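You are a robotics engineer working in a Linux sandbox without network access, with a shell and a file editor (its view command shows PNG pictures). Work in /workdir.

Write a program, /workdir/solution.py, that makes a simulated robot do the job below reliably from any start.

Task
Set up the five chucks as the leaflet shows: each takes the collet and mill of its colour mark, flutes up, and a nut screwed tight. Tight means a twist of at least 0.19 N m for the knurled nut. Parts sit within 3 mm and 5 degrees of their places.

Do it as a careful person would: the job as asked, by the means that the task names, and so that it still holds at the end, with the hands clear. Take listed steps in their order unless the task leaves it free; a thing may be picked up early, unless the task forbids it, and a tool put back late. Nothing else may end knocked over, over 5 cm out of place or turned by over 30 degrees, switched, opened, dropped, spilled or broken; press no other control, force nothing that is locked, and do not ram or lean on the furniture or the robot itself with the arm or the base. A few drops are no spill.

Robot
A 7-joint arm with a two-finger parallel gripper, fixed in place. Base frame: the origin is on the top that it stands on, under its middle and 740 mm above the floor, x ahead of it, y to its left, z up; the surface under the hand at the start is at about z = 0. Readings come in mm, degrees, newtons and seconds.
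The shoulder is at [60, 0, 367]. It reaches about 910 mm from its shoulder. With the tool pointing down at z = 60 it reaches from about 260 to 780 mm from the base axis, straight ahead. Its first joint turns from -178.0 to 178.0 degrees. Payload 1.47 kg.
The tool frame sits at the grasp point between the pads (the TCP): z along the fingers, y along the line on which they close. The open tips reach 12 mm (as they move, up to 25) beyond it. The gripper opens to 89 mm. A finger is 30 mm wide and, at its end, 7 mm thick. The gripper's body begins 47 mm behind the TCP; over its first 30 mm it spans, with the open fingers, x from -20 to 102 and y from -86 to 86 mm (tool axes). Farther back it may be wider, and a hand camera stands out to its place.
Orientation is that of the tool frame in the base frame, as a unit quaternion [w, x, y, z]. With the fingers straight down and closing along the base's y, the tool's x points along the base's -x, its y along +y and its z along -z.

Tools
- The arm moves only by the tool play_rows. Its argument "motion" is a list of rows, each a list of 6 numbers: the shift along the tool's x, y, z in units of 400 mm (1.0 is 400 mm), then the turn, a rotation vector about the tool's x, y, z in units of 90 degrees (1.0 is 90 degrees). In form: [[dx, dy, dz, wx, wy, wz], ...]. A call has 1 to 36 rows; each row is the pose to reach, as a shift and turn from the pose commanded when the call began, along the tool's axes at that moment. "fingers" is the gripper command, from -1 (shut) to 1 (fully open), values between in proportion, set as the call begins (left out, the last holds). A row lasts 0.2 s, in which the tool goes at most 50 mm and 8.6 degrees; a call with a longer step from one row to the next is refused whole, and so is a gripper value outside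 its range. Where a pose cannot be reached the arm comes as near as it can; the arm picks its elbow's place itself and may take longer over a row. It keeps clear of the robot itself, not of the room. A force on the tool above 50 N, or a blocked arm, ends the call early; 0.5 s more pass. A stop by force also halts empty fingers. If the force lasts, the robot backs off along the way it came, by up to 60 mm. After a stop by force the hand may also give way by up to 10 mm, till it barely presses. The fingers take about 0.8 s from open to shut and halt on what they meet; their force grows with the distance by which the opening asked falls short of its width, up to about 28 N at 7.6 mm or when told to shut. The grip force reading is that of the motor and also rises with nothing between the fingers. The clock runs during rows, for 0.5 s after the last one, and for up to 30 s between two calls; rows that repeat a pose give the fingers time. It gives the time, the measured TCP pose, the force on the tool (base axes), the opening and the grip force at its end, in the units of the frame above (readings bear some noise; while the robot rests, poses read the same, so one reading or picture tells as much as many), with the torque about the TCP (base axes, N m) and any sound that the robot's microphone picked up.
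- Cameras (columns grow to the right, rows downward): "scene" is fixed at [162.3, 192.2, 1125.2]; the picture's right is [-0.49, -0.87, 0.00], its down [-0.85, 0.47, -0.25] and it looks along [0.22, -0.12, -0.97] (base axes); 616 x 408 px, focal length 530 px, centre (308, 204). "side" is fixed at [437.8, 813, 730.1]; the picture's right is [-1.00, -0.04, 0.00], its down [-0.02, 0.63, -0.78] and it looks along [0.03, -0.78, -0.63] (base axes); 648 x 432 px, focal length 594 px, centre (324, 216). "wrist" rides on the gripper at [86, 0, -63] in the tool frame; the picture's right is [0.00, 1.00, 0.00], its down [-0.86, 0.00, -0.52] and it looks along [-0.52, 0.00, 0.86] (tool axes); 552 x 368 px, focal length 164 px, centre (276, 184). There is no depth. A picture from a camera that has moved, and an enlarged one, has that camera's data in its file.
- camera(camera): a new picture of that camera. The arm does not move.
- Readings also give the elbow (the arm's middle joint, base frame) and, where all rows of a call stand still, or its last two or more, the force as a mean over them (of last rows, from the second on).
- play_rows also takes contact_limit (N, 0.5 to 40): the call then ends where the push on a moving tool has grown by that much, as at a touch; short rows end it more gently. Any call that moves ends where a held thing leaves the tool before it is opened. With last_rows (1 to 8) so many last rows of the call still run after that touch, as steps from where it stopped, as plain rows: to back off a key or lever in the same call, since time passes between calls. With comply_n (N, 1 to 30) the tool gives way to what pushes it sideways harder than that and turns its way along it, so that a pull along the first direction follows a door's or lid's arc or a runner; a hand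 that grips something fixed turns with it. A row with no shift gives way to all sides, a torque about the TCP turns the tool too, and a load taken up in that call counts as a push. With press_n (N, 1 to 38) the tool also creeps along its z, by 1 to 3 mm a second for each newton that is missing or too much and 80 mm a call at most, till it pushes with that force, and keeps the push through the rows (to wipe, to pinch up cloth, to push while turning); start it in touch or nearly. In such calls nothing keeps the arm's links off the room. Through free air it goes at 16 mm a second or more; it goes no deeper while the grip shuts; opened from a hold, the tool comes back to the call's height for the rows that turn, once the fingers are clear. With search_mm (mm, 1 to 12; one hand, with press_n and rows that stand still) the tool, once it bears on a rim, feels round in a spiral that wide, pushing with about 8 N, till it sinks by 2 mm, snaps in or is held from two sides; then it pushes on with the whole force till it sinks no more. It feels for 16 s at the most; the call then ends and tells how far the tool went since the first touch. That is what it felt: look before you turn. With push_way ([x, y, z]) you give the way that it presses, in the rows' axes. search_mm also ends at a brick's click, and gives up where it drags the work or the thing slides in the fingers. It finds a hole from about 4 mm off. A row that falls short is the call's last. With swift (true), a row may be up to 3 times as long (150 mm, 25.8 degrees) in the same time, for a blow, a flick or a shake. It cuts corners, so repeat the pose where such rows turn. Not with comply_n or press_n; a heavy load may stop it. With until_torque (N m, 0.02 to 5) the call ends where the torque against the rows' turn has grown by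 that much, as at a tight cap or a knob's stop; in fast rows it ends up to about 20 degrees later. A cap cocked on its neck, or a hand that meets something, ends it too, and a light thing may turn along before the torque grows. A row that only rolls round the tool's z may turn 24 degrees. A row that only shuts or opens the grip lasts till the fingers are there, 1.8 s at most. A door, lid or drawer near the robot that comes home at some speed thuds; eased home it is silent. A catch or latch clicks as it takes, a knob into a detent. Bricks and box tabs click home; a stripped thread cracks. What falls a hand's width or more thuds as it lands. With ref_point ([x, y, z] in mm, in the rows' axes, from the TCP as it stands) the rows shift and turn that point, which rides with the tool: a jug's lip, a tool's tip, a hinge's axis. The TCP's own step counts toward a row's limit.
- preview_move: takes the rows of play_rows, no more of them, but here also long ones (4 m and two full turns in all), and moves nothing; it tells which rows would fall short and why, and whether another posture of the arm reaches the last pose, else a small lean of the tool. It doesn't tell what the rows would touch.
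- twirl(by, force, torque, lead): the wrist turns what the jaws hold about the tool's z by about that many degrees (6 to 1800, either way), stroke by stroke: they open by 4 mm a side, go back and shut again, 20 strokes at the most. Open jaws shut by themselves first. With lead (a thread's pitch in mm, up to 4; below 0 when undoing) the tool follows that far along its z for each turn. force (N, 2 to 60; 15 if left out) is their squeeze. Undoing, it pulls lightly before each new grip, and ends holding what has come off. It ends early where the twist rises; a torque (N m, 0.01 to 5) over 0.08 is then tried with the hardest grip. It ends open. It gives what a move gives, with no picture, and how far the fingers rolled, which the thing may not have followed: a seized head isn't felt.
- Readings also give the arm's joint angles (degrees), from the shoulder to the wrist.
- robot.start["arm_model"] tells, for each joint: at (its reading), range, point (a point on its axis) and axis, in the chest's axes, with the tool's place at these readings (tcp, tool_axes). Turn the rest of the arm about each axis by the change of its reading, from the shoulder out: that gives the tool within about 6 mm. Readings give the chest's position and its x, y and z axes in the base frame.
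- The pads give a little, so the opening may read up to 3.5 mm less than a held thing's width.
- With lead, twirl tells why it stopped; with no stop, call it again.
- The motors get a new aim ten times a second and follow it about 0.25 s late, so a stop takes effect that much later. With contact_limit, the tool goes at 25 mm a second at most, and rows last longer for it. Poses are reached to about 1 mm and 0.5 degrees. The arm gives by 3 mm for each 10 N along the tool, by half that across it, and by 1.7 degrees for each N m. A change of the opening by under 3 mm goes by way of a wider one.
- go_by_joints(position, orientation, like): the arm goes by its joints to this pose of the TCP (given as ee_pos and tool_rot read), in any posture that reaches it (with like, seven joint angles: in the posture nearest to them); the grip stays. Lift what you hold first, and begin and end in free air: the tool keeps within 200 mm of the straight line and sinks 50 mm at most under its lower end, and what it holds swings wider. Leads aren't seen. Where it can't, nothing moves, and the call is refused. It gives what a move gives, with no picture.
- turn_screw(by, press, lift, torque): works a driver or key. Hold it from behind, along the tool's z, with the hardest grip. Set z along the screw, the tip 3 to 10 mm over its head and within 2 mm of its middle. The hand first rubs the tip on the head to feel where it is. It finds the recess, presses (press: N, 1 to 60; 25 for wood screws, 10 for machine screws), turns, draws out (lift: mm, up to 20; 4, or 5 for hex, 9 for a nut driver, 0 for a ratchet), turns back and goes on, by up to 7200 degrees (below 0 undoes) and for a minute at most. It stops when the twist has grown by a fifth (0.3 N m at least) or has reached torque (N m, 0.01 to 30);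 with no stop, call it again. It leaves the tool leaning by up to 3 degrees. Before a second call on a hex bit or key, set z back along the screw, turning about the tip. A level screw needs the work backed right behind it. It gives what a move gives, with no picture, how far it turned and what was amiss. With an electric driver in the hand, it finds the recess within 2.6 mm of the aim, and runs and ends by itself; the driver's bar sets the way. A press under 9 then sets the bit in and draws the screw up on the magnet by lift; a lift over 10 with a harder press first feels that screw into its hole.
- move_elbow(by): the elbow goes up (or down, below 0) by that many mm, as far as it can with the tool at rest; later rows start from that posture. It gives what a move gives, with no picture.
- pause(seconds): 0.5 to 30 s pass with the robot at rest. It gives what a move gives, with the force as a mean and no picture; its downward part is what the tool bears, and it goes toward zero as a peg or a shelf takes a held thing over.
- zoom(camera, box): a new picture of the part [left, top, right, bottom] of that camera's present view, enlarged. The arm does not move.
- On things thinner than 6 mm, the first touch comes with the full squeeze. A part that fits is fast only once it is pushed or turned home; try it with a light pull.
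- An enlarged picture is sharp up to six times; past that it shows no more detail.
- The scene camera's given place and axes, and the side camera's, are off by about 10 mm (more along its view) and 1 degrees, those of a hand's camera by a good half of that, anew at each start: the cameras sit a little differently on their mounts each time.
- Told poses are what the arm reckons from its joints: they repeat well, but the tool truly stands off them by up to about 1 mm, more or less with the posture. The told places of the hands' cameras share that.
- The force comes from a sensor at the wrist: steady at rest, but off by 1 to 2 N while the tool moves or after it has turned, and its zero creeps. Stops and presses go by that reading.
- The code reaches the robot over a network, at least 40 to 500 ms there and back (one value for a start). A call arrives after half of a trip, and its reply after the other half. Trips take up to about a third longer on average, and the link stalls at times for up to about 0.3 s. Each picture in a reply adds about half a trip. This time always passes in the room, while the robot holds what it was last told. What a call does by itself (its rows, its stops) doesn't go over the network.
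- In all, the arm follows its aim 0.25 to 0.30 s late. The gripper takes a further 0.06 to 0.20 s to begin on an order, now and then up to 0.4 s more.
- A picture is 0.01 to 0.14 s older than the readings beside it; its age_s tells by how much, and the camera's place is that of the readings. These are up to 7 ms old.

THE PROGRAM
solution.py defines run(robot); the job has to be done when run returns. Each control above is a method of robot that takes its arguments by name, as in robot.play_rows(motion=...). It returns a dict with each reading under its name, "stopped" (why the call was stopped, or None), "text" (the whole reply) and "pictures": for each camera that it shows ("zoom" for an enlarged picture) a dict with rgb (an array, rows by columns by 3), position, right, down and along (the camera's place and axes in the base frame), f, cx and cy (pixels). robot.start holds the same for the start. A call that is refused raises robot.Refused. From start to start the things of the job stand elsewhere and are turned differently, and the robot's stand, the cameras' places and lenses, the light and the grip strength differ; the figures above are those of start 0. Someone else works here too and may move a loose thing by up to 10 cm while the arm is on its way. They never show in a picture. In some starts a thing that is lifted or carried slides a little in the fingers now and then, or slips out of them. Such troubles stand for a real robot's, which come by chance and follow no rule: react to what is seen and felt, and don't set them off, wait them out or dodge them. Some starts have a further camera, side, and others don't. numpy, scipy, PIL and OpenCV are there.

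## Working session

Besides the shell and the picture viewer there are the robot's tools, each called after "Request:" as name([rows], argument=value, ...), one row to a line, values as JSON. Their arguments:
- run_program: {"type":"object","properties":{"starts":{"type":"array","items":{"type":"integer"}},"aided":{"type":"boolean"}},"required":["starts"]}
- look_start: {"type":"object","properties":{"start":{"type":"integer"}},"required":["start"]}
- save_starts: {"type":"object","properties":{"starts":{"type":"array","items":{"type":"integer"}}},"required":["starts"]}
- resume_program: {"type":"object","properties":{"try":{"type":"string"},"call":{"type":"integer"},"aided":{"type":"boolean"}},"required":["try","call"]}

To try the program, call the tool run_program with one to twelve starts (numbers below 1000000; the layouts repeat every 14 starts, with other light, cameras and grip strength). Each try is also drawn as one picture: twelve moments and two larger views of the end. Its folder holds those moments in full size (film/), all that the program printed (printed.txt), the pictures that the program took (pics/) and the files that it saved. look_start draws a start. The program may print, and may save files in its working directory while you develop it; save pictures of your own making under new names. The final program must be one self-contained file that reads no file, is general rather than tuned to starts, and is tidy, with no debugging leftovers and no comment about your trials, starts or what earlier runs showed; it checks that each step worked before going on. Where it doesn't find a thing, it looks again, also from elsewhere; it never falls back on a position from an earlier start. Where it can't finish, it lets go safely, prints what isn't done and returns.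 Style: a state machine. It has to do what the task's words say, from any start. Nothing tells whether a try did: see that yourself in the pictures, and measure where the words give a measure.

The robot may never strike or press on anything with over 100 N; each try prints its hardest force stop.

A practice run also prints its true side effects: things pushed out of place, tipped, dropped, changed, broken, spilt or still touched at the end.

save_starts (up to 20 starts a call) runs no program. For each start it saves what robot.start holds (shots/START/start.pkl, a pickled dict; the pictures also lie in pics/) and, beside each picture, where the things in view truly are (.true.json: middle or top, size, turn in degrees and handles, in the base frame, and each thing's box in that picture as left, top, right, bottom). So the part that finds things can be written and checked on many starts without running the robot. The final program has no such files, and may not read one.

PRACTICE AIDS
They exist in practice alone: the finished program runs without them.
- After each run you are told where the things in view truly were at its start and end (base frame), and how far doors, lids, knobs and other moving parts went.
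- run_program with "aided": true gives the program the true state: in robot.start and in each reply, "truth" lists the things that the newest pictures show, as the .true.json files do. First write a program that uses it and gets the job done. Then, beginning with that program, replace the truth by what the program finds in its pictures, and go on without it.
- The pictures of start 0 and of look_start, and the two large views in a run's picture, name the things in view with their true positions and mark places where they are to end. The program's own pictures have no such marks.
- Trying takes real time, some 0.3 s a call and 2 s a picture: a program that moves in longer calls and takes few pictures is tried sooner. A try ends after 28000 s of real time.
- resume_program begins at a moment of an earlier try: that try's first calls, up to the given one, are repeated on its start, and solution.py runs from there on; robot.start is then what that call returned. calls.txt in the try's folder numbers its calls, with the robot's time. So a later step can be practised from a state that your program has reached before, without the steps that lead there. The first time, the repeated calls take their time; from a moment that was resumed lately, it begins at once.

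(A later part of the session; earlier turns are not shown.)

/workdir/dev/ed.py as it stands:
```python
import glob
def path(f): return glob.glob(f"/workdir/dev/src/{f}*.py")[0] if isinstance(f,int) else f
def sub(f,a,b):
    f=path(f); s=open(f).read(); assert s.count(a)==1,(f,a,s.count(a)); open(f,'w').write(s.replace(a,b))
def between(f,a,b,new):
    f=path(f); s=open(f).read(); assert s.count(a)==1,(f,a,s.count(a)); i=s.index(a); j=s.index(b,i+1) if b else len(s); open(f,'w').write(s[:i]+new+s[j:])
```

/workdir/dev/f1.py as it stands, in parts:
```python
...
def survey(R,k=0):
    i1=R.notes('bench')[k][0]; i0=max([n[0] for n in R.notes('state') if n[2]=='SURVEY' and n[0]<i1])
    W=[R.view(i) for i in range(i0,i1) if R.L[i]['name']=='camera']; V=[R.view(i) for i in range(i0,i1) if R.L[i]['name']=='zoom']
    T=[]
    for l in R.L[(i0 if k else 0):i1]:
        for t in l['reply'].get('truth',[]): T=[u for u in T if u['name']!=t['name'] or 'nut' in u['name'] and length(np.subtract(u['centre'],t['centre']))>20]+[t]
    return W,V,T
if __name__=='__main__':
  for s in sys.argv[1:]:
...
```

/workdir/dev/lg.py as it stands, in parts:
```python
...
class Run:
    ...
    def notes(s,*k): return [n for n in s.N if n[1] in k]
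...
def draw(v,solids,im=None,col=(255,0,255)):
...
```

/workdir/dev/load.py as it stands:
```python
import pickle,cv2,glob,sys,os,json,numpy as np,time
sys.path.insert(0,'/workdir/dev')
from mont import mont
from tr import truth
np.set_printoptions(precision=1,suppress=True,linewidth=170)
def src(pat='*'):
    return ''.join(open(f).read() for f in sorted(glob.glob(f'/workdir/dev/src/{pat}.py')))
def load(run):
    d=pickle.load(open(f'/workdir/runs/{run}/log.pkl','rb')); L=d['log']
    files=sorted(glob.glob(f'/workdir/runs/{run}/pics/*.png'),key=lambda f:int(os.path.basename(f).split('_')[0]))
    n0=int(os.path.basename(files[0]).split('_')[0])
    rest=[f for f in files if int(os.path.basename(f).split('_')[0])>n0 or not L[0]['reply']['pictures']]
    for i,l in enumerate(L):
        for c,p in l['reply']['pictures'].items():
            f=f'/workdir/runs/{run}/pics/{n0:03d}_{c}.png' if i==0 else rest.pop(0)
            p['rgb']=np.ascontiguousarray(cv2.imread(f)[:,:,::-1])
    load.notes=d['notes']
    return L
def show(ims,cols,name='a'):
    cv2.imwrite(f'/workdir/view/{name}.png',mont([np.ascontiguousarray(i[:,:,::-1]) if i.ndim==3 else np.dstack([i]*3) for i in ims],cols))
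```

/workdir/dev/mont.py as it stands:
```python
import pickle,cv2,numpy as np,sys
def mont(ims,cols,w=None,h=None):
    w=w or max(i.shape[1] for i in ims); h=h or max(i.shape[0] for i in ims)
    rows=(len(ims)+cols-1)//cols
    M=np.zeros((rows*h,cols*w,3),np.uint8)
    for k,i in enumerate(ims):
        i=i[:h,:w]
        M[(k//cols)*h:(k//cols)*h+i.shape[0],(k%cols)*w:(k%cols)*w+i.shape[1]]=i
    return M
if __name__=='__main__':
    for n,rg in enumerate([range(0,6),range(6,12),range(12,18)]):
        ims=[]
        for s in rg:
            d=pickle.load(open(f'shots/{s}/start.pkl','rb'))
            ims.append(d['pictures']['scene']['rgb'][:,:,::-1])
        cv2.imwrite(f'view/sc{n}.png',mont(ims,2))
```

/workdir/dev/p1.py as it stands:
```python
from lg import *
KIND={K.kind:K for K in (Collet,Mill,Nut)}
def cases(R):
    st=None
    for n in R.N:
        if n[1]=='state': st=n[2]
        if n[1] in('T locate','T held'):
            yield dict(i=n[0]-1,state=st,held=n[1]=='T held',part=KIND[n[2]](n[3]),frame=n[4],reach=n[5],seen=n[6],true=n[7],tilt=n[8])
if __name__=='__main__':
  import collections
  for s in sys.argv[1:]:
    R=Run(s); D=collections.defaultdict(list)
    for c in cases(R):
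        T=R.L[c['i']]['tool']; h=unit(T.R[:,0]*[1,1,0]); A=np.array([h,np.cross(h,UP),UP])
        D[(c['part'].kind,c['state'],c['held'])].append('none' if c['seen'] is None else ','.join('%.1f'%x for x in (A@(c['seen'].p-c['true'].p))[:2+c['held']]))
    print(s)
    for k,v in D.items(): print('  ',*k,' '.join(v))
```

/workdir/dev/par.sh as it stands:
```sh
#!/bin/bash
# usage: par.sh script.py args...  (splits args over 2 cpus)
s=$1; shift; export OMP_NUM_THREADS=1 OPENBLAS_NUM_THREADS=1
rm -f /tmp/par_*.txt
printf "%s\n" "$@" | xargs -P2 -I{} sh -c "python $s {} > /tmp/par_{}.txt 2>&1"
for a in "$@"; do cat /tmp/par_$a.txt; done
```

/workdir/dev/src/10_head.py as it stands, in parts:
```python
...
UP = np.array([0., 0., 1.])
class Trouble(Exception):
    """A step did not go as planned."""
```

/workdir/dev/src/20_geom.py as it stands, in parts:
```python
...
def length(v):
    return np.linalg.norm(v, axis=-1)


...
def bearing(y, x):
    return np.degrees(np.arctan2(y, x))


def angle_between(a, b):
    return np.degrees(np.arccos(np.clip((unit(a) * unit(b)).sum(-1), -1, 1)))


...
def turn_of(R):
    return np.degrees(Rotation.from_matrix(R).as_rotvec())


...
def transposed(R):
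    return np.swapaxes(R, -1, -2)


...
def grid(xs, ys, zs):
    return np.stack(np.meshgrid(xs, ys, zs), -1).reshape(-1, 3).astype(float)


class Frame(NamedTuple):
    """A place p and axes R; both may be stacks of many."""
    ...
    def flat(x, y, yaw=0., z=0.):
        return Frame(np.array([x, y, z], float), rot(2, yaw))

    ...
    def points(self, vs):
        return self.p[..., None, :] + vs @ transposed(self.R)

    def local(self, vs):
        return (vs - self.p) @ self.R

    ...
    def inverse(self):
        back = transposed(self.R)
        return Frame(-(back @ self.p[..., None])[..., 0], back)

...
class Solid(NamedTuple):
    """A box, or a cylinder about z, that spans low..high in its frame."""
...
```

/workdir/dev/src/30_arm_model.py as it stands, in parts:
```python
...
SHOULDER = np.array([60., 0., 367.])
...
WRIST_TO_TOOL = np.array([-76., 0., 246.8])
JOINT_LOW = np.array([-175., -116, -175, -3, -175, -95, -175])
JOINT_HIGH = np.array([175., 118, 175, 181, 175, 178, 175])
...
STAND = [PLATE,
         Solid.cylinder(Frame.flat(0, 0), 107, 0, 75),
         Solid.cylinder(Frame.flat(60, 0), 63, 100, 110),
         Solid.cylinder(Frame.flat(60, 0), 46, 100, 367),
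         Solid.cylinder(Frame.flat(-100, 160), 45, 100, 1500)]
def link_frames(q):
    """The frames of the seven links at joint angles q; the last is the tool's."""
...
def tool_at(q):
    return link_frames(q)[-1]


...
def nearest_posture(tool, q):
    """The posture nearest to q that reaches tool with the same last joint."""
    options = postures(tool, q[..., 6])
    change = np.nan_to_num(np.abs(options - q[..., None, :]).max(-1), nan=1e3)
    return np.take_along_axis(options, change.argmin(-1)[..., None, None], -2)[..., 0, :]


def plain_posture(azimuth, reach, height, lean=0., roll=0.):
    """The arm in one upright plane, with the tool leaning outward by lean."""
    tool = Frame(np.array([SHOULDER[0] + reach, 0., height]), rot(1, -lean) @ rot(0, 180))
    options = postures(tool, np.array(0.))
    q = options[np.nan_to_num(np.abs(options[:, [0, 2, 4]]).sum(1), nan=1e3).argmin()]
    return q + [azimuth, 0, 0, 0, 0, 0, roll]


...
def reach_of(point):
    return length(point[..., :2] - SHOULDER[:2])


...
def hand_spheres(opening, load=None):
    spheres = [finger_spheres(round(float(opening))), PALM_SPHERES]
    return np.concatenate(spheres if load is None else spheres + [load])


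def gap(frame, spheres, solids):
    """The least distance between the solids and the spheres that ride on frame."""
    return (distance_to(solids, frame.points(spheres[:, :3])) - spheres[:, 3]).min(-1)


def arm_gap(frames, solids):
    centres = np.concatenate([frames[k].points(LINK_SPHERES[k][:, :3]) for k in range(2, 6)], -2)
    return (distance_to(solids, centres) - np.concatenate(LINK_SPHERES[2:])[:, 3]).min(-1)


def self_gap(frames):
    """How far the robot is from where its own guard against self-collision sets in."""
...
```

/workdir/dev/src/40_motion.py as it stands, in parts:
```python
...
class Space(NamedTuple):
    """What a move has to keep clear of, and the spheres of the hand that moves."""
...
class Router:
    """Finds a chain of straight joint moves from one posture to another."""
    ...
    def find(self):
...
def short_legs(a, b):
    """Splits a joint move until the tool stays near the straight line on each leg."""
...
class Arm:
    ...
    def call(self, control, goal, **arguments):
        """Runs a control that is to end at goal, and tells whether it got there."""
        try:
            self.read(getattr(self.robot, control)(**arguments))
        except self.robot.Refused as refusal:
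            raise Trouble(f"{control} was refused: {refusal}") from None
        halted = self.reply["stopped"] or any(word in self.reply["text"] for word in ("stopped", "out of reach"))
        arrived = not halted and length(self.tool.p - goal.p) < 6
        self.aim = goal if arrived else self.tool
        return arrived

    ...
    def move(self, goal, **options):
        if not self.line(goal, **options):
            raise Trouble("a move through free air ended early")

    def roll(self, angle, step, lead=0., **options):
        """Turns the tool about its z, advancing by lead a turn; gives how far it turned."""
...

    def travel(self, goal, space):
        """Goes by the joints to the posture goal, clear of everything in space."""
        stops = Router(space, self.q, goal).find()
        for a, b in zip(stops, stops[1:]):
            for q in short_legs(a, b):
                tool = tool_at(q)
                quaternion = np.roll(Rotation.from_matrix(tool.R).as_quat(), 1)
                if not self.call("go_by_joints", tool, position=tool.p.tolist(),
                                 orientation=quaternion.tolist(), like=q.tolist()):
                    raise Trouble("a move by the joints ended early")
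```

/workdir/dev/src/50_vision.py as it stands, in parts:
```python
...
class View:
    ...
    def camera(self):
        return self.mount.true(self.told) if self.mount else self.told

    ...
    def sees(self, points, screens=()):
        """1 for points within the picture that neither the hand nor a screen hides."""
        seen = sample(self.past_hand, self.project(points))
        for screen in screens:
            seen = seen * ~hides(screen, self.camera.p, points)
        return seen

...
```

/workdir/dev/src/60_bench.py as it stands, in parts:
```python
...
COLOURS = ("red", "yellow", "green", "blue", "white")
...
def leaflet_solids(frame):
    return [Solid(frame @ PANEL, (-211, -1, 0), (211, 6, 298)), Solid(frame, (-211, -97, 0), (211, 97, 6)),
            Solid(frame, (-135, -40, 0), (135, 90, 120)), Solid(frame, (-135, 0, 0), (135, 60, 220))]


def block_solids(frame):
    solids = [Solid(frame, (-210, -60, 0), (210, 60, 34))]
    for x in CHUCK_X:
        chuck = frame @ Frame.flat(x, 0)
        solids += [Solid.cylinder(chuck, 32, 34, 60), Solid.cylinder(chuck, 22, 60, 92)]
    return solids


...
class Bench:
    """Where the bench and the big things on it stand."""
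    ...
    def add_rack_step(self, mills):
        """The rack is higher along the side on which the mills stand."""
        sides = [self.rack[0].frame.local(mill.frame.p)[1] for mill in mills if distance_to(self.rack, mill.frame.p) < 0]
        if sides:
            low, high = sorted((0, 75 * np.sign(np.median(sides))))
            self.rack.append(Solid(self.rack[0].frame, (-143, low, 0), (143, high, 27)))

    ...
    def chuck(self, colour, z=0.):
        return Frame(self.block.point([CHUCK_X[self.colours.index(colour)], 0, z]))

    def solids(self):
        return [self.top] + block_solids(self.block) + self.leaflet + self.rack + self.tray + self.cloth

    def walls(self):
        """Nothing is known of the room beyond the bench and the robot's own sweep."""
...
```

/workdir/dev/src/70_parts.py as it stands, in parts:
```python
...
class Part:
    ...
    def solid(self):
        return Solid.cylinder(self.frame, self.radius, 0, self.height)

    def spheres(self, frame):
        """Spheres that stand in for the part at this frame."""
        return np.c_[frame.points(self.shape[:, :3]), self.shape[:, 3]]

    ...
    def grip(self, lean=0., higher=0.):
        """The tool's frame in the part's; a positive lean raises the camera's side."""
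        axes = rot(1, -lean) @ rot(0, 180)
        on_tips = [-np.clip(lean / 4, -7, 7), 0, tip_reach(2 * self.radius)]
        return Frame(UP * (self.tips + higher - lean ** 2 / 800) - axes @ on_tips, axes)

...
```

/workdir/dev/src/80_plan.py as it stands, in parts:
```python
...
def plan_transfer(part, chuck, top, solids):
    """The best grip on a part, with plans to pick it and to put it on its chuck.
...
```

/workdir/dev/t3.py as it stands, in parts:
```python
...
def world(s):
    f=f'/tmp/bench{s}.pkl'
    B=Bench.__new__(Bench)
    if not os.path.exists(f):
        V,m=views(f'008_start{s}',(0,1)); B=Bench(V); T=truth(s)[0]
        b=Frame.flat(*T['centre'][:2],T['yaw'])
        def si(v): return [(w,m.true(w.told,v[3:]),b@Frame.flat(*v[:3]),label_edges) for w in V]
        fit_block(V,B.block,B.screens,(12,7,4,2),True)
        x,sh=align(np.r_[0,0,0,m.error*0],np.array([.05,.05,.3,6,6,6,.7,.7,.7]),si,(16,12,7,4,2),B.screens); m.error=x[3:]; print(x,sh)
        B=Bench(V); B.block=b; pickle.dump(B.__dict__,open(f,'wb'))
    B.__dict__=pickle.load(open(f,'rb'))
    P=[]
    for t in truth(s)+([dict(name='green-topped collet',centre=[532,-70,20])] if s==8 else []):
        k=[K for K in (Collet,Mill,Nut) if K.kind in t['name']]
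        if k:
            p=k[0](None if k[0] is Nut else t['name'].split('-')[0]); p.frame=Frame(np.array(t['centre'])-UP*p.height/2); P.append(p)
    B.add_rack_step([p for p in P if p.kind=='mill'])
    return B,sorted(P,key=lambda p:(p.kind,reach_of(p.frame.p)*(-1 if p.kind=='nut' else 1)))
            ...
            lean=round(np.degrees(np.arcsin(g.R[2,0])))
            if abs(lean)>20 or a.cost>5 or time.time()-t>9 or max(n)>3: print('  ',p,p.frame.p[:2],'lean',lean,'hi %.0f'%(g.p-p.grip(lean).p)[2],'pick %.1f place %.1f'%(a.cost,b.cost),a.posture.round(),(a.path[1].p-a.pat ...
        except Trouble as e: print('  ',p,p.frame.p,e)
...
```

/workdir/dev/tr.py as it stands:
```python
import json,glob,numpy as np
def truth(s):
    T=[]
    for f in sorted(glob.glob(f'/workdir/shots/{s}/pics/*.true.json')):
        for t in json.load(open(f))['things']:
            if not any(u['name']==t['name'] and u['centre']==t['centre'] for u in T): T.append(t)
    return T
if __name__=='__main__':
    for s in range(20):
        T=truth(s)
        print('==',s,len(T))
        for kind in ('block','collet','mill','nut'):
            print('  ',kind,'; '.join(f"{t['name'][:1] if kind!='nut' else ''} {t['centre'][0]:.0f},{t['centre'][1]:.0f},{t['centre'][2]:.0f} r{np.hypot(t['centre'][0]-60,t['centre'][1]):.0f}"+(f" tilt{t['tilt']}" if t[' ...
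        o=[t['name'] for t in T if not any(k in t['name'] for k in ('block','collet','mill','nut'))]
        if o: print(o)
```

```bash
cd /workdir/dev && python lg.py 010_8 398 416 | cut -c1-250; python lg.py 010_3 385 400 | cut -c1-220;  python lg.py 010_13 132 142 | cut -c1-220; python - <<'E'
from lg import *
R=Run('010_8')
for n in R.N:
    if 398<=n[0]<=412 and n[1] in('T held','T locate'): print(n[:4],n[4].p,n[6] and n[6].p,n[7].p,n[8])
print(R.L[234]['reply']['text']); print(R.L[409]['reply']['text'])
E
```

```text
398 play_rows {'contact_limit': 5, 'm': (1, [0.0, 0.0, 12.0, 0.0, 0.0, 0.0])} ->  [274.0, -615.9, 40.8] F [0.1, -0.2, -0.1] o 65.7 [-69.  59.  -3.  76.   3.  46.   3.]
399 zoom {'box': [201, 176, 350, 275]} -> 
400 play_rows {'fingers': -1.0, 'm': (1, [0.0, 0.0, 0.0, 0.0, 0.0, 0.0])} ->  [274.2, -616.1, 41.3] F [-0.4, 0.1, 0.4] o 52.4 [-69.  59.  -3.  76.   3.  46.   3.]
401 play_rows {'m': (1, [-0.0, -0.2, -12.0, 0.0, 0.0, 0.0])} ->  [274.2, -615.9, 52.6] F [-0.2, -0.3, -1.1] o 52.4 [-69.  58.  -3.  76.   3.  46.   3.]
402 play_rows {'m': (3, [0.0, 0.0, -60.0, 0.0, 0.0, 0.0])} ->  [274.6, -616.3, 113.1] F [0.1, 0.2, -1.5] o 52.4 [-68.  51.  -3.  78.   3.  52.   3.]
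  # ['state', 'CARRY', 'nut of the green chuck']
403 go_by_joints {'like': [-60.4, 17.7, -6.4, 107.6, 0.8, 54.8, -59.2]} ->  [272.8, -495.2, 250.0] F [0.0, 0.0, -1.3] o 52.4 [-60.  18.  -7. 107.   1.  55. -59.]
404 go_by_joints {'like': [-54.5, -5.1, -7.2, 144.1, -1.0, 41.0, -121.0]} ->  [243.0, -339.1, 208.4] F [-0.4, -0.6, -1.3] o 52.4 [ -60.   -5.   -2.  144.   -0.   41. -121.]
  # ['state', 'INSERT', 'nut of the green chuck']
405 zoom {'box': [97, 9, 455, 248]} -> 
406 zoom {'box': [190, 154, 361, 268]} -> 
407 play_rows {'m': (1, [-0.3, 0.7, -0.3, 0.1, 0.4, -0.0])} ->  [242.7, -340.0, 209.5] F [0.1, -0.1, -1.6] o 52.4 [ -60.   -5.   -2.  144.    0.   42. -122.]
408 play_rows {'m': (1, [-0.1, 0.0, 17.0, 0.0, 0.0, 0.0])} ->  [243.2, -340.1, 191.8] F [-0.1, -0.2, -1.3] o 52.4 [ -59.   -2.   -2.  144.    1.   38. -122.]
409 play_rows {'contact_limit': 4, 'm': (3, [-0.5, 0.1, 76.0, 0.0, 0.0, 0.0])} ->  [242.3, -340.4, 118.0] F [0.1, -1.4, -3.6] o 52.1 [ -59.   10.   -3.  146.    2.   24. -124.] stops so far: 1, the hardest at 50 N stopped in row 3: the force on the t
410 play_rows {'fingers': 0.4414414414414416, 'm': (1, [0.0, 0.0, 0.0, 0.0, 0.0, 0.0])} ->  [242.5, -340.4, 119.1] F [0.2, 0.0, 0.0] o 63.8 [ -59.   10.   -3.  146.    2.   25. -124.] stops so far: 1, the hardest at 50 N
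  # ['state', 'TIGHTEN', 'nut of the green chuck']
411 play_rows {'m': (1, [0.8, -0.3, -1.1, -0.1, -0.6, 0.0])} ->  [242.0, -339.1, 119.5] F [0.2, -0.3, 0.0] o 63.8 [ -59.    9.   -3.  147.    2.   24. -123.] stops so far: 1, the hardest at 50 N
412 play_rows {'fingers': -1.0, 'm': (1, [0.0, 0.0, 0.0, 0.0, 0.0, 0.0])} ->  [242.8, -339.8, 120.2] F [0.1, -0.3, 0.2] o 52.1 [ -58.    9.   -3.  147.    1.   24. -122.] stops so far: 1, the hardest at 50 N
413 play_rows {'until_torque': 0.12, 'm': (11, [0.0, 0.0, 1.0, 0.0, 0.0, 240.0])} ->  [241.9, -340.3, 119.1] F [-1.9, -2.7, -0.2] o 52.1 [-22.  12. -37. 146.  17.  25. 106.] stops so far: 1, the hardest at 50 N
414 play_rows {'fingers': 0.4414414414414416, 'm': (1, [0.0, 0.0, 0.0, 0.0, 0.0, 0.0])} ->  [242.7, -339.7, 118.8] F [-0.8, -0.3, -0.3] o 63.8 [-22.  12. -37. 146.  17.  25. 106.] stops so far: 1, the hardest at 50 N
415 play_rows {'m': (11, [0.0, 0.0, 0.0, 0.0, 0.0, -240.0])} ->  [242.7, -339.8, 118.6] F [0.2, 0.0, -0.2] o 63.8 [ -56.   10.   -5.  147.    2.   24. -123.] stops so far: 1, the hardest at 50 N
385 go_by_joints {'like': [38.4, 24.0, -75.6, 155.8, -125.7, -29.0, 11.0]} ->  [265.1, -83.8, 105.1] F [-1.5, -0.6, -0.4] o 66.0 [  39.   24.  -76.  156. -126.  -29.   11.]
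386 zoom {'box': [207, 123, 349, 218]} -> 
  # ['state', 'GRASP', 'nut of the yellow chuck']
387 play_rows {'m': (1, [-0.6, -1.1, -0.0, -0.0, -0.0, 0.0])} ->  [264.3, -84.3, 105.0] F [-1.8, -0.7, -0.4] o 66.0 [  38.   24.  -76.  156. -126.  -29.   11.]
388 play_rows {'contact_limit': 5, 'm': (2, [0.0, 0.0, 60.0, 0.0, 0.0, 0.0])} ->  [263.8, -84.8, 44.6] F [0.4, -0.3, 0.3] o 66.0 [ -0.  22. -39. 162. -92. -14. -28.]
389 play_rows {'contact_limit': 5, 'm': (1, [0.0, 0.0, 12.0, 0.0, 0.0, 0.0])} ->  [263.6, -84.2, 32.8] F [0.1, 0.1, -0.1] o 66.0 [  8.  28. -45. 165. -75. -20. -42.]
390 zoom {'box': [198, 163, 362, 272]} -> 
391 play_rows {'fingers': -1.0, 'm': (1, [0.0, 0.0, 0.0, 0.0, 0.0, 0.0])} ->  [264.1, -84.2, 33.6] F [-0.4, -0.2, 1.1] o 54.0 [  8.  28. -45. 165. -75. -20. -42.]
392 play_rows {'m': (1, [0.2, 0.4, -12.0, 0.0, 0.0, 0.0])} ->  [264.2, -84.1, 45.2] F [-0.2, 0.0, -1.8] o 54.0 [  4.  23. -43. 163. -91. -15. -28.]
393 play_rows {'m': (3, [0.0, 0.0, -60.0, 0.0, 0.0, 0.0])} ->  [263.8, -84.0, 105.0] F [-0.1, -0.3, -2.0] o 54.0 [  37.   23.  -74.  155. -128.  -28.   14.]
  # ['state', 'CARRY', 'nut of the yellow chuck']
394 go_by_joints {'like': [30.7, 18.3, -88.7, 146.7, -148.9, -37.0, 13.9]} ->  [225.8, -176.3, 164.5] F [0.2, 0.1, -1.7] o 54.0 [  32.   20.  -90.  147. -147.  -37.   12.]
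395 go_by_joints {'like': [52.7, -6.6, -64.1, 149.3, -97.9, 6.4, -19.1]} -> it found no way there; nothing moved
  # ['trouble', 'CARRY', 'go_by_joints was refused: it found no way there; nothing moved']
  # ['state', 'RECOVER', 'nut of the yellow chuck']
  # ['state', 'CARRY', 'nut of the yellow chuck']
396 go_by_joints {'like': [59.3, -18.8, -41.0, 153.7, -57.0, 26.9, -53.1]} -> it found no way there; nothing moved
  # ['trouble', 'CARRY', 'go_by_joints was refused: it found no way there; nothing moved']
  # ['state', 'RECOVER', 'nut of the yellow chuck']
  # ['state', 'CARRY', 'nut of the yellow chuck']
397 go_by_joints {'like': [59.3, -18.8, -41.0, 153.7, -57.0, 26.9, -53.1]} -> it found no way there; nothing moved
  # ['trouble', 'CARRY', 'go_by_joints was refused: it found no way there; nothing moved']
  # ['state', 'RECOVER', 'nut of the yellow chuck']
  # ['state', 'RETIRE', 'nut of the yellow chuck']
398 go_by_joints {'like': [-16.3, 9.8, -58.1, 141.0, -165.4, -34.3, 11.7]} ->  [152.8, -245.2, 165.1] F [0.0, -0.2, -1.4] o 54.0 [ -15.   10.  -59.  141. -165.  -34.   12.]
399 go_by_joints {'like': [-31.5, -6.3, -29.0, 137.3, -82.7, 7.2, 5.8]} -> it found no way there; nothing moved
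132 play_rows {'fingers': -1.0, 'm': (1, [0.0, 0.0, 0.0, 0.0, 0.0, 0.0])} ->  [649.1, -523.2, 44.3] F [0.0, -0.1, 0.0] o 30.9 [-16.  88. -42.  48. -15.  31.  90.]
133 play_rows {'m': (2, [20.5, 0.2, -15.5, 0.0, 0.0, 0.0])} ->  [648.7, -523.3, 69.9] F [0.1, 0.2, -1.7] o 30.9 [-14.  84. -42.  53. -16.  30.  89.]
134 play_rows {'m': (4, [-6.4, -42.4, -48.8, 0.0, 0.0, 0.0])} ->  [691.3, -481.8, 95.7] F [-0.1, 0.0, -1.6] o 30.9 [-12.  84. -41.  45. -14.  40.  88.]
  # ['state', 'CARRY', 'collet of the white chuck']
135 go_by_joints {'like': [-9.1, 39.0, -17.5, 109.2, 43.8, 2.4, 50.2]} ->  [624.0, -332.6, 152.3] F [0.3, -0.1, -1.5] o 30.9 [ -9.  39. -18. 109.  43.   3.  51.]
136 go_by_joints {'like': [-21.8, 17.5, -0.0, 111.2, -0.0, 51.3, 50.2]} ->  [552.3, -197.2, 230.7] F [0.4, -0.4, -1.8] o 30.9 [-21.  18.  -1. 111.   0.  51.  50.]
137 go_by_joints {'like': [-9.4, 24.8, 12.2, 132.6, 61.2, -4.5, 31.4]} ->  [572.2, -46.4, 118.8] F [0.0, -0.1, -1.8] o 30.9 [ -9.  25.  12. 133.  60.  -4.  32.]
138 go_by_joints {'like': [-3.2, 28.4, 18.4, 143.3, 91.9, -32.3, 21.9]} -> it found no way there; nothing moved
  # ['trouble', 'CARRY', 'go_by_joints was refused: it found no way there; nothing moved']
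  # ['state', 'RECOVER', 'collet of the white chuck']
  # ['state', 'CARRY', 'collet of the white chuck']
139 go_by_joints {'like': [-3.0, 28.4, 18.1, 143.3, 91.4, -32.3, 22.4]} -> it found no way there; nothing moved
  # ['trouble', 'CARRY', 'go_by_joints was refused: it found no way there; nothing moved']
  # ['state', 'RECOVER', 'collet of the white chuck']
  # ['state', 'CARRY', 'collet of the white chuck']
140 go_by_joints {'like': [-3.0, 28.4, 18.1, 143.3, 91.4, -32.3, 22.4]} -> it found no way there; nothing moved
  # ['trouble', 'CARRY', 'go_by_joints was refused: it found no way there; nothing moved']
  # ['state', 'RECOVER', 'collet of the white chuck']
  # ['state', 'RETIRE', 'collet of the white chuck']
141 go_by_joints {'like': [-5.2, -22.4, 0.0, 133.7, -0.0, 48.7, 0.0]} ->  [498.2, -40.2, 400.2] F [0.3, -0.4, -1.5] o 30.9 [ -5. -22.  -0. 134.  -0.  49.   0.]
[400, 'T locate', 'nut', 'green'] [ 273.9 -616.3    8. ] [ 274.2 -616.2    8. ] [ 275. -616.    8.] 0
[407, 'T held', 'nut', 'green'] [ 243.  -339.   175.1] [ 242.4 -338.7  175.2] [ 243. -338.  175.] 0
time: 377.5
ee_pos: [242.7, -340.6, 139.7]
tool_rot: [-0.057, 0.749, -0.657, -0.062]
force: [-0.1, 0.2, -1.9]
mean force: [0.32, 0.12, 0.03]
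wrist_torque: [0.0, 0.02, 0.0]
opening: 15.6
grasp_force: 20.5
joint angles: [-37.2, 11.6, -25.7, 137.6, 12.8, 41.8, 9.5]
elbow: [130.0, -82.0, 645.1]
joints allow a turn about the tool's z of: [200.0, -190.0]
the tool went since the first touch: [1.1, 1.6, -39.8]
chest position: [-0.0, 0.1, 367.0]
chest axes: [[1.0, 0.0, 0.0], [0.0, 1.0, 0.0], [0.0, 0.0, 1.0]]
stopped in row 10: it sank and bears again, or is held from two sides; the commanded pose is now the measured one
time: 660.9
ee_pos: [242.3, -340.4, 118.0]
tool_rot: [-0.003, 0.867, 0.498, 0.004]
force: [0.1, -1.4, -3.6]
wrist_torque: [0.01, 0.03, -0.01]
opening: 52.1
grasp_force: 20.4
joint angles: [-59.1, 9.9, -2.7, 146.2, 2.4, 24.4, -123.7]
elbow: [110.0, -88.9, 646.8]
joints allow a turn about the tool's z of: [340.0, -60.0]
chest position: [-0.0, 0.1, 367.0]
chest axes: [[1.0, 0.0, 0.0], [0.0, 1.0, 0.0], [0.0, 0.0, 1.0]]
stops so far: 1, the hardest at 50 N
stopped in row 3: the force on the tool passed its limit at 50 N (the readings are from after the stop); the commanded pose is now the measured one
```

```bash
cd /workdir/dev && cat > g2.py <<'E'
from lg import *
from scipy.spatial.transform import Slerp
rows=[]
for s in ['010_13','010_3','010_8','010_4','010_2','010_7']:
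    R=Run(s)
    for i,l in enumerate(R.L):
        if l['name']!='go_by_joints': continue
        a,b=R.L[i-1]['q'],np.array(l['kw']['like']); t=np.linspace(0,1,21); qs=np.linspace(a,b,21); F=link_frames(qs); T=F[6]
        stray=length(T.p-np.linspace(T.p[0],T.p[-1],21)).max(); sink=min(T.p[0,2],T.p[-1,2])-T.p[:,2].min()
        S=Slerp([0,1],Rotation.from_matrix(T.R[[0,-1]]))(t).as_matrix()
        dev=length(turn_of(transposed(S)@T.R)).max(); tilt=angle_between(T.z,-UP)
        rows.append(('refused' in l['reply'],s,i,stray,sink,dev,tilt[0],tilt.max(),tilt[-1],self_gap(F).min(),F[3].p[:,2].min(),F[4].p[:,2].min(),length(turn_of(T.R[0].T@T.R[-1])),np.abs(l['q']-b).max()))
print('stray sink dev tilt0 tiltmax tilt1 self elbow wrist turn qerr')
for r in rows:
    if r[0]: print(r[:3],np.round(r[3:]))
A=np.array([r[3:] for r in rows if not r[0]]); print(len(A)); print(np.percentile(A,[0,1,50,90,99,100],axis=0))
E
python g2.py
```

```text
stray sink dev tilt0 tiltmax tilt1 self elbow wrist turn qerr
(True, '010_13', 138) [ 15.   0.   3.  25.  25.  25. 124. 601. 280.  26.  32.]
(True, '010_13', 139) [ 15.   0.   3.  25.  25.  25. 124. 601. 280.  26.  31.]
(True, '010_13', 140) [ 15.   0.   3.  25.  25.  25. 124. 601. 280.  26.  31.]
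(True, '010_3', 395) [ 50.   9.   7.   0.  34.  34.  68. 643. 402.  39.  49.]
(True, '010_3', 396) [125.  11.  16.   0.  31.  26.  68. 643. 395.  45.  90.]
(True, '010_3', 397) [125.  11.  16.   0.  31.  26.  68. 643. 395.  45.  90.]
(True, '010_3', 399) [ 68.   0.   9.   1.  47.  47.  80. 651. 413.  83.  83.]
408
[[  0.1   0.    0.    0.    0.    0.  -29.6 356.9 239.3   0.    0.1]
 [  0.4   0.    0.    0.    0.1   0.    9.4 441.7 239.7   0.    0.2]
 [ 23.1   0.    1.1   6.3  20.    8.6  69.  634.1 387.5  33.3   1.1]
 [ 75.4   2.5  11.3  40.6  50.6  40.6 122.  659.4 481.5  90.1   3.7]
 [129.2  20.3  96.   59.1  59.1  59.1 133.1 664.1 605.9 159.5   9.8]
 [137.4  29.9 180.   62.2  62.2  62.2 137.8 664.6 676.8 162.2  56. ]]
```

```bash
cd /workdir/dev && cat > g3.py <<'E'
from lg import *
for s in ['010_13','010_3','010_8','010_4','010_2','010_7']:
    R=Run(s); n=R.notes('bench')[0]; leaf=leaflet_solids(n[3][0]); blk=block_solids(n[2]); rows=[]
    for i,l in enumerate(R.L):
        if l['name']!='go_by_joints': continue
        a,b=R.L[i-1]['q'],np.array(l['kw']['like']); qs=np.linspace(a,b,31); F=link_frames(qs); H=hand_spheres(l['opening'])
        r=[min(gap(F[6],H,S).min(),arm_gap(F,S).min()) for S in (leaf[:1],leaf,blk)]+[gap(F[6],H,[Solid(Frame.flat(0,0),(-2e3,-2e3,-100),(2e3,2e3,0))]).min()]
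        e=[min(gap(F[6],H,leaf[:1])[k],arm_gap(F,leaf[:1])[k]) for k in (0,-1)]
        if 'refused' in l['reply'] or np.abs(l['q']-b).max()>8 or r[0]<45: print(s,i,'REF' if 'refused' in l['reply'] else np.abs(l['q']-b).max().round(),np.round(r),np.round(e))
E
python g3.py
```

```text
010_13 26 1.0 [ 22.  16.  68. 122.] [86. 40.]
010_13 27 1.0 [ 40.  27.  53. 121.] [ 40. 262.]
010_13 34 12.0 [256. 253. 121. 144.] [256. 389.]
010_13 53 9.0 [307. 304.  98. 106.] [344. 307.]
010_13 125 1.0 [ 40.  40.  98. 112.] [90. 76.]
010_13 135 1.0 [27. 27. 99. 69.] [31. 84.]
010_13 138 REF [280. 280.  50.  52.] [283. 285.]
010_13 139 REF [280. 280.  50.  53.] [283. 285.]
010_13 140 REF [280. 280.  50.  53.] [283. 285.]
010_3 96 1.0 [ 39.  39. 230. 104.] [311.  41.]
010_3 105 1.0 [ 27.  27. 117. 103.] [ 41. 155.]
010_3 116 1.0 [ 20.  20.  47. 139.] [166.  65.]
010_3 118 1.0 [  8.   8. 272.  95.] [97.  8.]
010_3 128 2.0 [ 14.  14. 272.  94.] [14. 98.]
010_3 129 1.0 [ 44.  44.  44. 136.] [ 97. 209.]
010_3 237 1.0 [ 38.  38. 113.  92.] [152. 141.]
010_3 246 1.0 [ 28.  28. 116.  89.] [143.  92.]
010_3 395 REF [ 93.  90.  82. 126.] [162. 124.]
010_3 396 REF [102.  99.  64. 123.] [162. 262.]
010_3 397 REF [102.  99.  64. 123.] [162. 262.]
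010_3 399 REF [ 72.  72. 244. 139.] [194.  96.]
010_8 59 1.0 [ 37.  37. 178. 107.] [ 74. 161.]
010_8 69 0.0 [ 35.  35. 314. 166.] [169. 135.]
010_8 82 1.0 [ 23.  23. 249. 104.] [67. 23.]
010_8 91 2.0 [ 23.  23. 250. 103.] [23. 68.]
010_8 177 1.0 [ 31.  31. 143. 150.] [108. 118.]
010_8 197 3.0 [ 26.  26. 190. 150.] [149.  63.]
010_8 209 0.0 [ 39.  39. 169. 147.] [ 67. 161.]
010_8 251 56.0 [ 45.  30.  82. 144.] [145. 175.]
010_8 314 1.0 [ 40.  30.  82. 167.] [180. 174.]
010_8 325 1.0 [ 45.  45. 217. 150.] [ 99. 114.]
010_8 334 1.0 [ 35.  35.  83. 150.] [119. 206.]
010_8 441 2.0 [ 39.  39. 102.  89.] [104.  39.]
010_8 450 1.0 [43. 43. 61. 86.] [ 43. 184.]
010_4 24 2.0 [36. 36. 60. 59.] [86. 53.]
010_4 41 1.0 [26. 26. 58. 86.] [128.  64.]
010_4 113 1.0 [ 45.  36.  98. 142.] [165.  75.]
010_4 210 6.0 [ 38.  38. 117. 194.] [123. 108.]
010_4 238 2.0 [ 26.  26. 254. 212.] [115. 100.]
010_2 69 9.0 [229. 221.  62. 106.] [261. 229.]
010_2 243 0.0 [37. 37. 61. 88.] [191.  54.]
010_2 244 2.0 [23. 23. 74. 88.] [53. 23.]
010_2 254 2.0 [ 22.  22. 124.  86.] [22. 35.]
010_2 255 3.0 [ 35.  35. 201.  60.] [36. 36.]
010_2 261 2.0 [ 29.  29. 198.  62.] [30. 30.]
010_2 271 1.0 [ 34.  34. 201.  82.] [34. 65.]
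010_2 272 4.0 [ 29.  29. 187. 211.] [ 65. 112.]
010_2 310 13.0 [ 34.  34.  73. 164.] [178.  48.]
010_2 311 14.0 [ 36.  36. 174. 210.] [47. 36.]
010_2 312 4.0 [ 27.  27. 168.  84.] [ 36. 240.]
010_2 321 1.0 [29. 29. 78. 82.] [240. 212.]
010_2 410 10.0 [ 69.  67.  98. 152.] [86. 78.]
010_7 22 1.0 [ 29.  29.  85. 135.] [87. 90.]
010_7 23 2.0 [ 30.  30. 216. 150.] [89. 30.]
010_7 24 1.0 [ 30.  30.  89. 109.] [30. 46.]
010_7 28 7.0 [ 35.  35.  45. 110.] [72. 36.]
010_7 29 1.0 [ 36.  36. 105. 136.] [ 36. 253.]
010_7 40 1.0 [31. 31. 56. 89.] [131.  70.]
010_7 132 2.0 [ 39.  39.  65. 136.] [134. 133.]
010_7 251 0.0 [ 15.  15. 192.  84.] [163.  15.]
010_7 260 2.0 [ 14.  14. 169.  82.] [ 14. 167.]
010_7 297 1.0 [ 40.  40.  74. 165.] [195.  40.]
010_7 298 0.0 [ 40.  40.  76. 136.] [40. 67.]
010_7 299 1.0 [25. 25. 76. 91.] [67. 98.]
010_7 325 0.0 [ 31.  31. 193. 212.] [ 95. 113.]
010_7 380 0.0 [ 45.  45. 114.  82.] [311.  58.]
010_7 381 0.0 [ 43.  43.  81. 127.] [ 58. 228.]
010_7 468 8.0 [82. 82. 26. 80.] [130.  98.]
010_7 492 2.0 [ 44.  44. 195.  82.] [262.  48.]
```

```bash
cd /workdir/dev && ls ../runs/010_start3/film ../runs/010_start13/film; python - <<'E'
from load import *
a=[cv2.imread(f)[:,:,::-1] for f in [sorted(glob.glob('/workdir/runs/010_start3/film/*'))[-1],sorted(glob.glob('/workdir/runs/010_start13/film/*'))[-2]]]
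print(a[0].shape)
show(a,2)
E
```

```text
../runs/010_start13/film:
00_0s.png
01_12s.png
02_36s.png
03_58s.png
04_72s.png
05_83s.png
06_101s.png
07_113s.png
08_126s.png
09_141s.png
10_183s.png
11_199s.png

../runs/010_start3/film:
00_0s.png
01_29s.png
02_61s.png
03_91s.png
04_119s.png
05_155s.png
06_195s.png
07_243s.png
08_315s.png
09_416s.png
10_516s.png
11_620s.png
(400, 640, 3)
```

View /workdir/view/a.png

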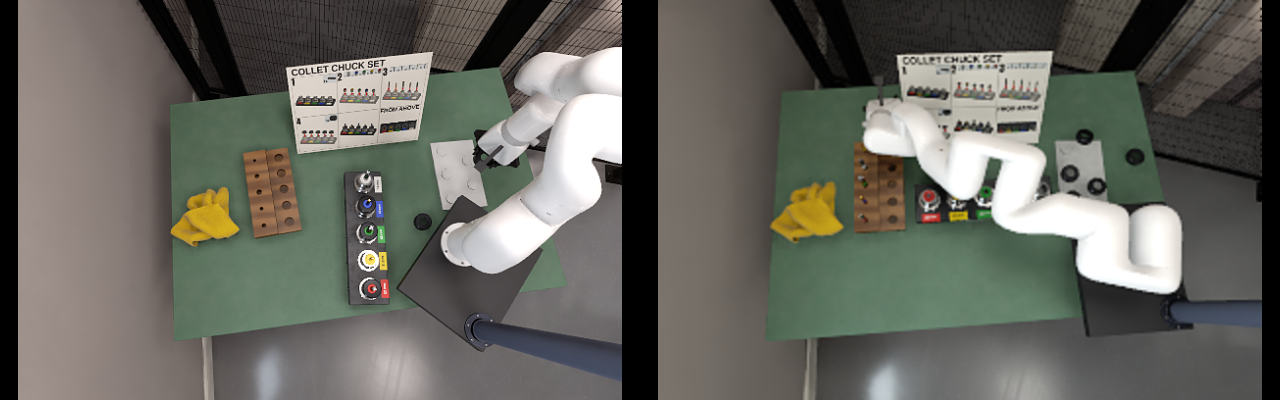

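```bash
cd /workdir/dev && python - <<'E'
from ed import *
sub(30,"JOINT_LOW = np.array([-175., -116, -175, -3, -175, -95, -175])","JOINT_LOW = np.array([-175., -116, -175, -3, -175, -25, -175])")
sub(10,'''    """A step did not go as planned."""
''','''    """A step did not go as planned."""


class Refusal(Trouble):
    """The robot would not carry out a call."""
''')
sub(40,'raise Trouble(f"{control} was refused','raise Refusal(f"{control} was refused')
between(40,'    def travel(self',None,'''    def travel(self, goal, space, detours=3):
        """Goes by the joints to the posture goal, clear of everything in space.

        If a leg is refused, the tool follows the same path by rows instead.
        """
        stops = Router(space, self.q, goal).find()
        legs = [q for a, b in zip(stops, stops[1:]) for q in short_legs(a, b)]
        for q in legs:
            tool = tool_at(q)
            quaternion = np.roll(Rotation.from_matrix(tool.R).as_quat(), 1)
            try:
                arrived = self.call("go_by_joints", tool, position=tool.p.tolist(),
                                    orientation=quaternion.tolist(), like=q.tolist())
            except Refusal:
                if not detours:
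                    raise
                for passed in np.linspace(self.q, q, int(np.abs(q - self.q).max() / 15) + 2)[1:]:
                    self.move(tool_at(passed))
                if q is not goal:
                    self.travel(goal, space, detours - 1)
                return
            if not arrived:
                raise Trouble("a move by the joints ended early")


''')
E
cat > w.py <<'E'
from f1 import *
def world(s,k=0):
    """bench from the pictures, parts from the truth"""
    f=f'/tmp/world_{s}.pkl'; B=Bench.__new__(Bench)
    if '_' not in s:
        B.__dict__=pickle.load(open(f'/tmp/bench{s}.pkl','rb')); T=truth(int(s)); bias=0
    else:
        if not os.path.exists(f):
            R=Run(s); W,V,T=survey(R); pickle.dump((Bench(W,V).__dict__,T,R.bias),open(f,'wb'))
        B.__dict__,T,bias=pickle.load(open(f,'rb'))
    P=[]; cs=list(COLOURS)
    for t in T:
        k=[K for K in (Collet,Mill,Nut) if K.kind in t['name']]
        if k:
            p=k[0](cs.pop() if k[0] is Nut else t['name'].split('-')[0]); p.frame=Frame(np.array(t['centre'])+bias-UP*p.height/2); P.append(p)
    B.add_rack_step([p for p in P if p.kind=='mill'])
    return B,sorted(P,key=lambda p:(p.kind,abs(reach_of(p.frame.p)-450)))
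import __main__,t1
if __name__=='__main__':
  for s in sys.argv[1:]:
    B,P=world(s); print('==',s); q=plain_posture(-30,450,400,15)
    for p in P:
        t=time.time(); th=B.solids()+STAND+[o.solid() for o in P if o is not p]; S=th+B.walls(); c=p.colour; n=[]
        try:
            g,a,b,park=plan_transfer(p,B.chuck(c),B.top,S); t1=time.time()
            n.append(len(Router(Space(th+[p.solid()],B.walls(),hand_spheres(2*p.radius+12)),q,a.posture).find())-1)
            n.append(len(Router(Space(th,B.walls(),hand_spheres(2*p.radius,p.spheres(g.inverse()))),nearest_posture(a.path[1],a.posture),b.posture).find())-1); q=b.posture
            lean=round(np.degrees(np.arcsin(g.R[2,0])))
            if abs(lean)>20 or a.cost>6 or time.time()-t>12 or max(n)>3: print('  ',p.kind,p.colour,p.frame.p[:2].round(),'lean',lean,'hi %.0f'%(g.p-p.grip(lean).p)[2],'pick %.1f place %.1f'%(a.cost,b.cost),a.posture.round(),(a.path[1].p-a.path[2].p).round(),n,'t%.0f+%.0f'%(t1-t,time.time()-t1))
        except Trouble as e: print('  !!',p,p.frame.p,e)
        p.frame=B.chuck(c,80.5 if p.kind=='nut' else 62)
E
./par.sh w.py 010_4 010_3 010_13 010_2 010_7 010_8 0 1 5 6 9 10 12
```

```text
== 010_4
  !! collet of the green chuck [790.2  19.3   0.1] the hand cannot get at the collet of the green chuck
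   collet white [850. 262.] lean 38 hi 0 pick 6.4 place 7.7 [ 44.  55. -25.  94.  -2.   1.  36.] [-37.   0.  47.] [2, 3] t19+1
   nut white [ 176. -106.] lean -20 hi 0 pick 7.1 place 1.1 [  9. -14. -48. 170. -26.  42.   2.] [20. -5. 56.] [2, 1] t6+1
   nut blue [189.  69.] lean -30 hi 0 pick 2.1 place 1.4 [ 36.   4. -10. 161.   3.  46.   0.] [28. 11. 52.] [3, 1] t7+0
== 010_3
   collet blue [817. -51.] lean -30 hi 0 pick 3.2 place 2.9 [  14.   63.  -16.   63.  -19.   45. -100.] [-15.  26.  52.] [2, 2] t5+1
   nut yellow [265. -83.] lean 0 hi 0 pick 6.6 place 5.9 [-104.   22.   61.  161.  -68.   21.  -38.] [ 42. -42.  25.] [2, 2] t3+0
   nut white [176. -17.] lean -30 hi 0 pick 3.3 place 1.6 [ 52.  -1. -58. 166.  -3.  44.   0.] [30. -2. 52.] [3, 1] t5+1
== 010_13
   collet white [ 649. -540.] lean 52 hi 0 pick 16.7 place 7.4 [ -1.  76. -40.  63. -21.  36.  96.] [42. 42. 25.] [3, 4] t11+1
   nut blue [  14. -212.] lean 0 hi 0 pick 9.0 place 5.6 [-32.  14. -63. 165.  55.  15. -36.] [-42. -42.  25.] [2, 2] t5+0
== 010_2
   mill yellow [ 745. -438.] lean 30 hi 0 pick 0.0 place 2.7 [-31.  42.  -1.  97.  -0.  11.   2.] [-25.  17.  52.] [2, 1] t6+0
   nut red [  87. -428.] lean 0 hi 0 pick 0.5 place 2.0 [-91.  17.   4. 138.  -3.  25.  -6.] [ 0.  0. 60.] [4, 2] t1+1
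== 010_7
   collet white [828. 268.] lean 30 hi 0 pick 3.5 place 7.4 [28. 48. -8. 95. -1.  8. 14.] [-29.  -6.  52.] [2, 2] t12+1
   nut white [ 175. -114.] lean -30 hi 0 pick 5.5 place 1.4 [-54.   4.  16. 158.  -7.  48.  -2.] [ 26. -15.  52.] [2, 2] t6+0
== 010_8
   collet white [481. 115.] lean 0 hi 0 pick 0.0 place 3.5 [ 15.  14.   1. 136.  -0.  30.   8.] [ 0.  0. 60.] [4, 3] t0+1
   collet blue [ 107. -148.] lean -38 hi 0 pick 3.1 place 2.8 [-77.   9.  -0. 150.   3.  59.   2.] [  5. -37.  47.] [2, 2] t3+0
   mill red [192.  16.] lean -30 hi 0 pick 1.7 place 0.6 [  4. -15.   4. 162.   1.  63.  -1.] [30.  4. 52.] [1, 2] t6+0
   nut red [ 399. -727.] lean 30 hi 0 pick 1.0 place 3.0 [-81.  51.  15.  95.   8.   8. -32.] [-20.  23.  52.] [1, 2] t6+0
== 0
   collet blue [790. -38.] lean -30 hi 0 pick 0.7 place 2.9 [ 12.  62.  -8.  60. -27.  55. -85.] [-10.  28.  52.] [3, 2] t4+1
   nut red [ 377. -386.] lean 0 hi 0 pick 3.4 place 2.0 [-51.  27.   0. 122.  -0.  31.  32.] [ 0.  0. 60.] [3, 4] t1+1
   nut green [ 195. -190.] lean 0 hi 0 pick 7.1 place 3.9 [ -5. -23. -67. 173. -53.  27. -16.] [ 0.  0. 60.] [1, 2] t3+0
   nut blue [ 109. -218.] lean 0 hi 0 pick 8.1 place 6.3 [ -9.  12. -65. 166.  54.  14. -78.] [-42. -42.  25.] [2, 3] t5+0
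   nut white [168.  32.] lean -30 hi 0 pick 4.5 place 1.4 [-36.  -2.  51. 167.   4.  44.  -1.] [29.  6. 52.] [2, 1] t5+0
== 1
   nut red [ 363. -396.] lean 0 hi 0 pick 0.5 place 2.0 [-61.  27.   8. 122.  -7.  31. -10.] [ 0.  0. 60.] [4, 2] t1+3
   nut white [ 138. -152.] lean -30 hi 0 pick 5.5 place 1.5 [-48.   5. -21. 156.   9.  49.   2.] [  6. -29.  52.] [3, 1] t6+0
== 5
   collet green [868. 123.] lean 30 hi 0 pick 1.6 place 6.7 [10. 48. -1. 95. -0.  7.  2.] [-30.  -4.  52.] [1, 2] t6+1
   nut white [ 138. -152.] lean -30 hi 0 pick 4.7 place 1.5 [-55.   5. -16. 157.   9.  49.   4.] [  4. -30.  52.] [2, 1] t7+0
== 6
   collet green [776.  62.] lean 38 hi 0 pick 5.6 place 6.4 [ 35.  71. -23.  50. -17.  67. 106.] [-12.  35.  47.] [2, 3] t5+1
   collet white [866. 100.] lean 30 hi 0 pick 2.4 place 7.5 [ 28.  51. -20.  92.   3.  12.  28.] [-29.   6.  52.] [3, 3] t6+1
   nut blue [ 107. -199.] lean 0 hi 0 pick 11.4 place 6.2 [  25.  -16. -111.  166.  -62.   17.   34.] [ 42. -42.  25.] [2, 1] t5+0
== 9
   nut red [ 329. -371.] lean 0 hi 0 pick 0.4 place 2.0 [-52.  21.  -2. 131.   1.  27.  -2.] [ 0.  0. 60.] [3, 4] t1+2
   nut white [ 138. -152.] lean -30 hi 0 pick 5.3 place 1.5 [-58.   5.  -7. 156.   3.  49.   0.] [ 11. -28.  52.] [2, 1] t5+0
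== 10
   nut white [ 110. -167.] lean -20 hi 0 pick 6.3 place 1.1 [-86.  -6.  12. 166.   4.  40.   0.] [  4. -20.  56.] [3, 1] t5+0
== 12
   collet blue [785.  54.] lean -30 hi 0 pick 4.0 place 2.9 [ 19.  64.  -7.  57. -28.  59. -82.] [-11.  28.  52.] [2, 3] t4+1
   collet red [828.  16.] lean 30 hi 0 pick 3.9 place 4.8 [ 36.  61. -33.  74.  -0.  40.  74.] [-18.  24.  52.] [3, 3] t6+2
   nut yellow [ 385. -349.] lean 0 hi 0 pick 0.4 place 4.0 [-48.  24.   0. 127.  -0.  29.  10.] [ 0.  0. 60.] [4, 4] t1+2
   nut blue [ 131. -213.] lean 0 hi 0 pick 8.0 place 5.4 [ -1.  16. -61. 162.  56.  17.   5.] [  0. -60.  25.] [2, 2] t4+0
```

```bash
cd /workdir/dev && cat > w2.py <<'E'
from w import *
B,P=world('010_4'); g=[p for p in P if p.kind=='collet' and p.colour=='green'][0]; Lf=B.leaflet[1].frame
print('leaflet',Lf.p,bearing(Lf.R[1,0],Lf.R[0,0]),'collet in leaflet',Lf.local(g.frame.p),'shoulder',Lf.local(SHOULDER),'rack',Lf.local(B.rack[0].frame.points(grid((-143,143),(-75,75),[0]))))
for p in P:
    if length(p.frame.p-g.frame.p)<220: print(p,Lf.local(p.frame.p))
R=Run('010_4'); W,V,T=survey(R); V=[v for v in V if v.sees(g.frame.p[None]+UP*30,B.screens)[0]>.5]
V.sort(key=lambda v:length(v.camera.p-g.frame.p)/v.focal); print(len(V))
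show([draw(v,B.leaflet+[g.solid()]) for v in V[:4]],2)
E
python w2.py
```

```text
leaflet [ 587.8 -139.1    0. ] -136.31894872020715 collet in leaflet [-255.8   25.2    0.1] shoulder [ 285.6 -465.1  367. ] rack [[-394.8  -64.     0. ]
 [-390.3 -350.     0. ]
 [-244.8  -61.6    0. ]
 [-240.3 -347.6    0. ]]
collet of the blue chuck [-193.1 -148.1    0.1]
collet of the green chuck [-255.8   25.2    0.1]
mill of the white chuck [-360.  -150.5    5.1]
mill of the yellow chuck [-361.3  -94.     5.1]
2
```

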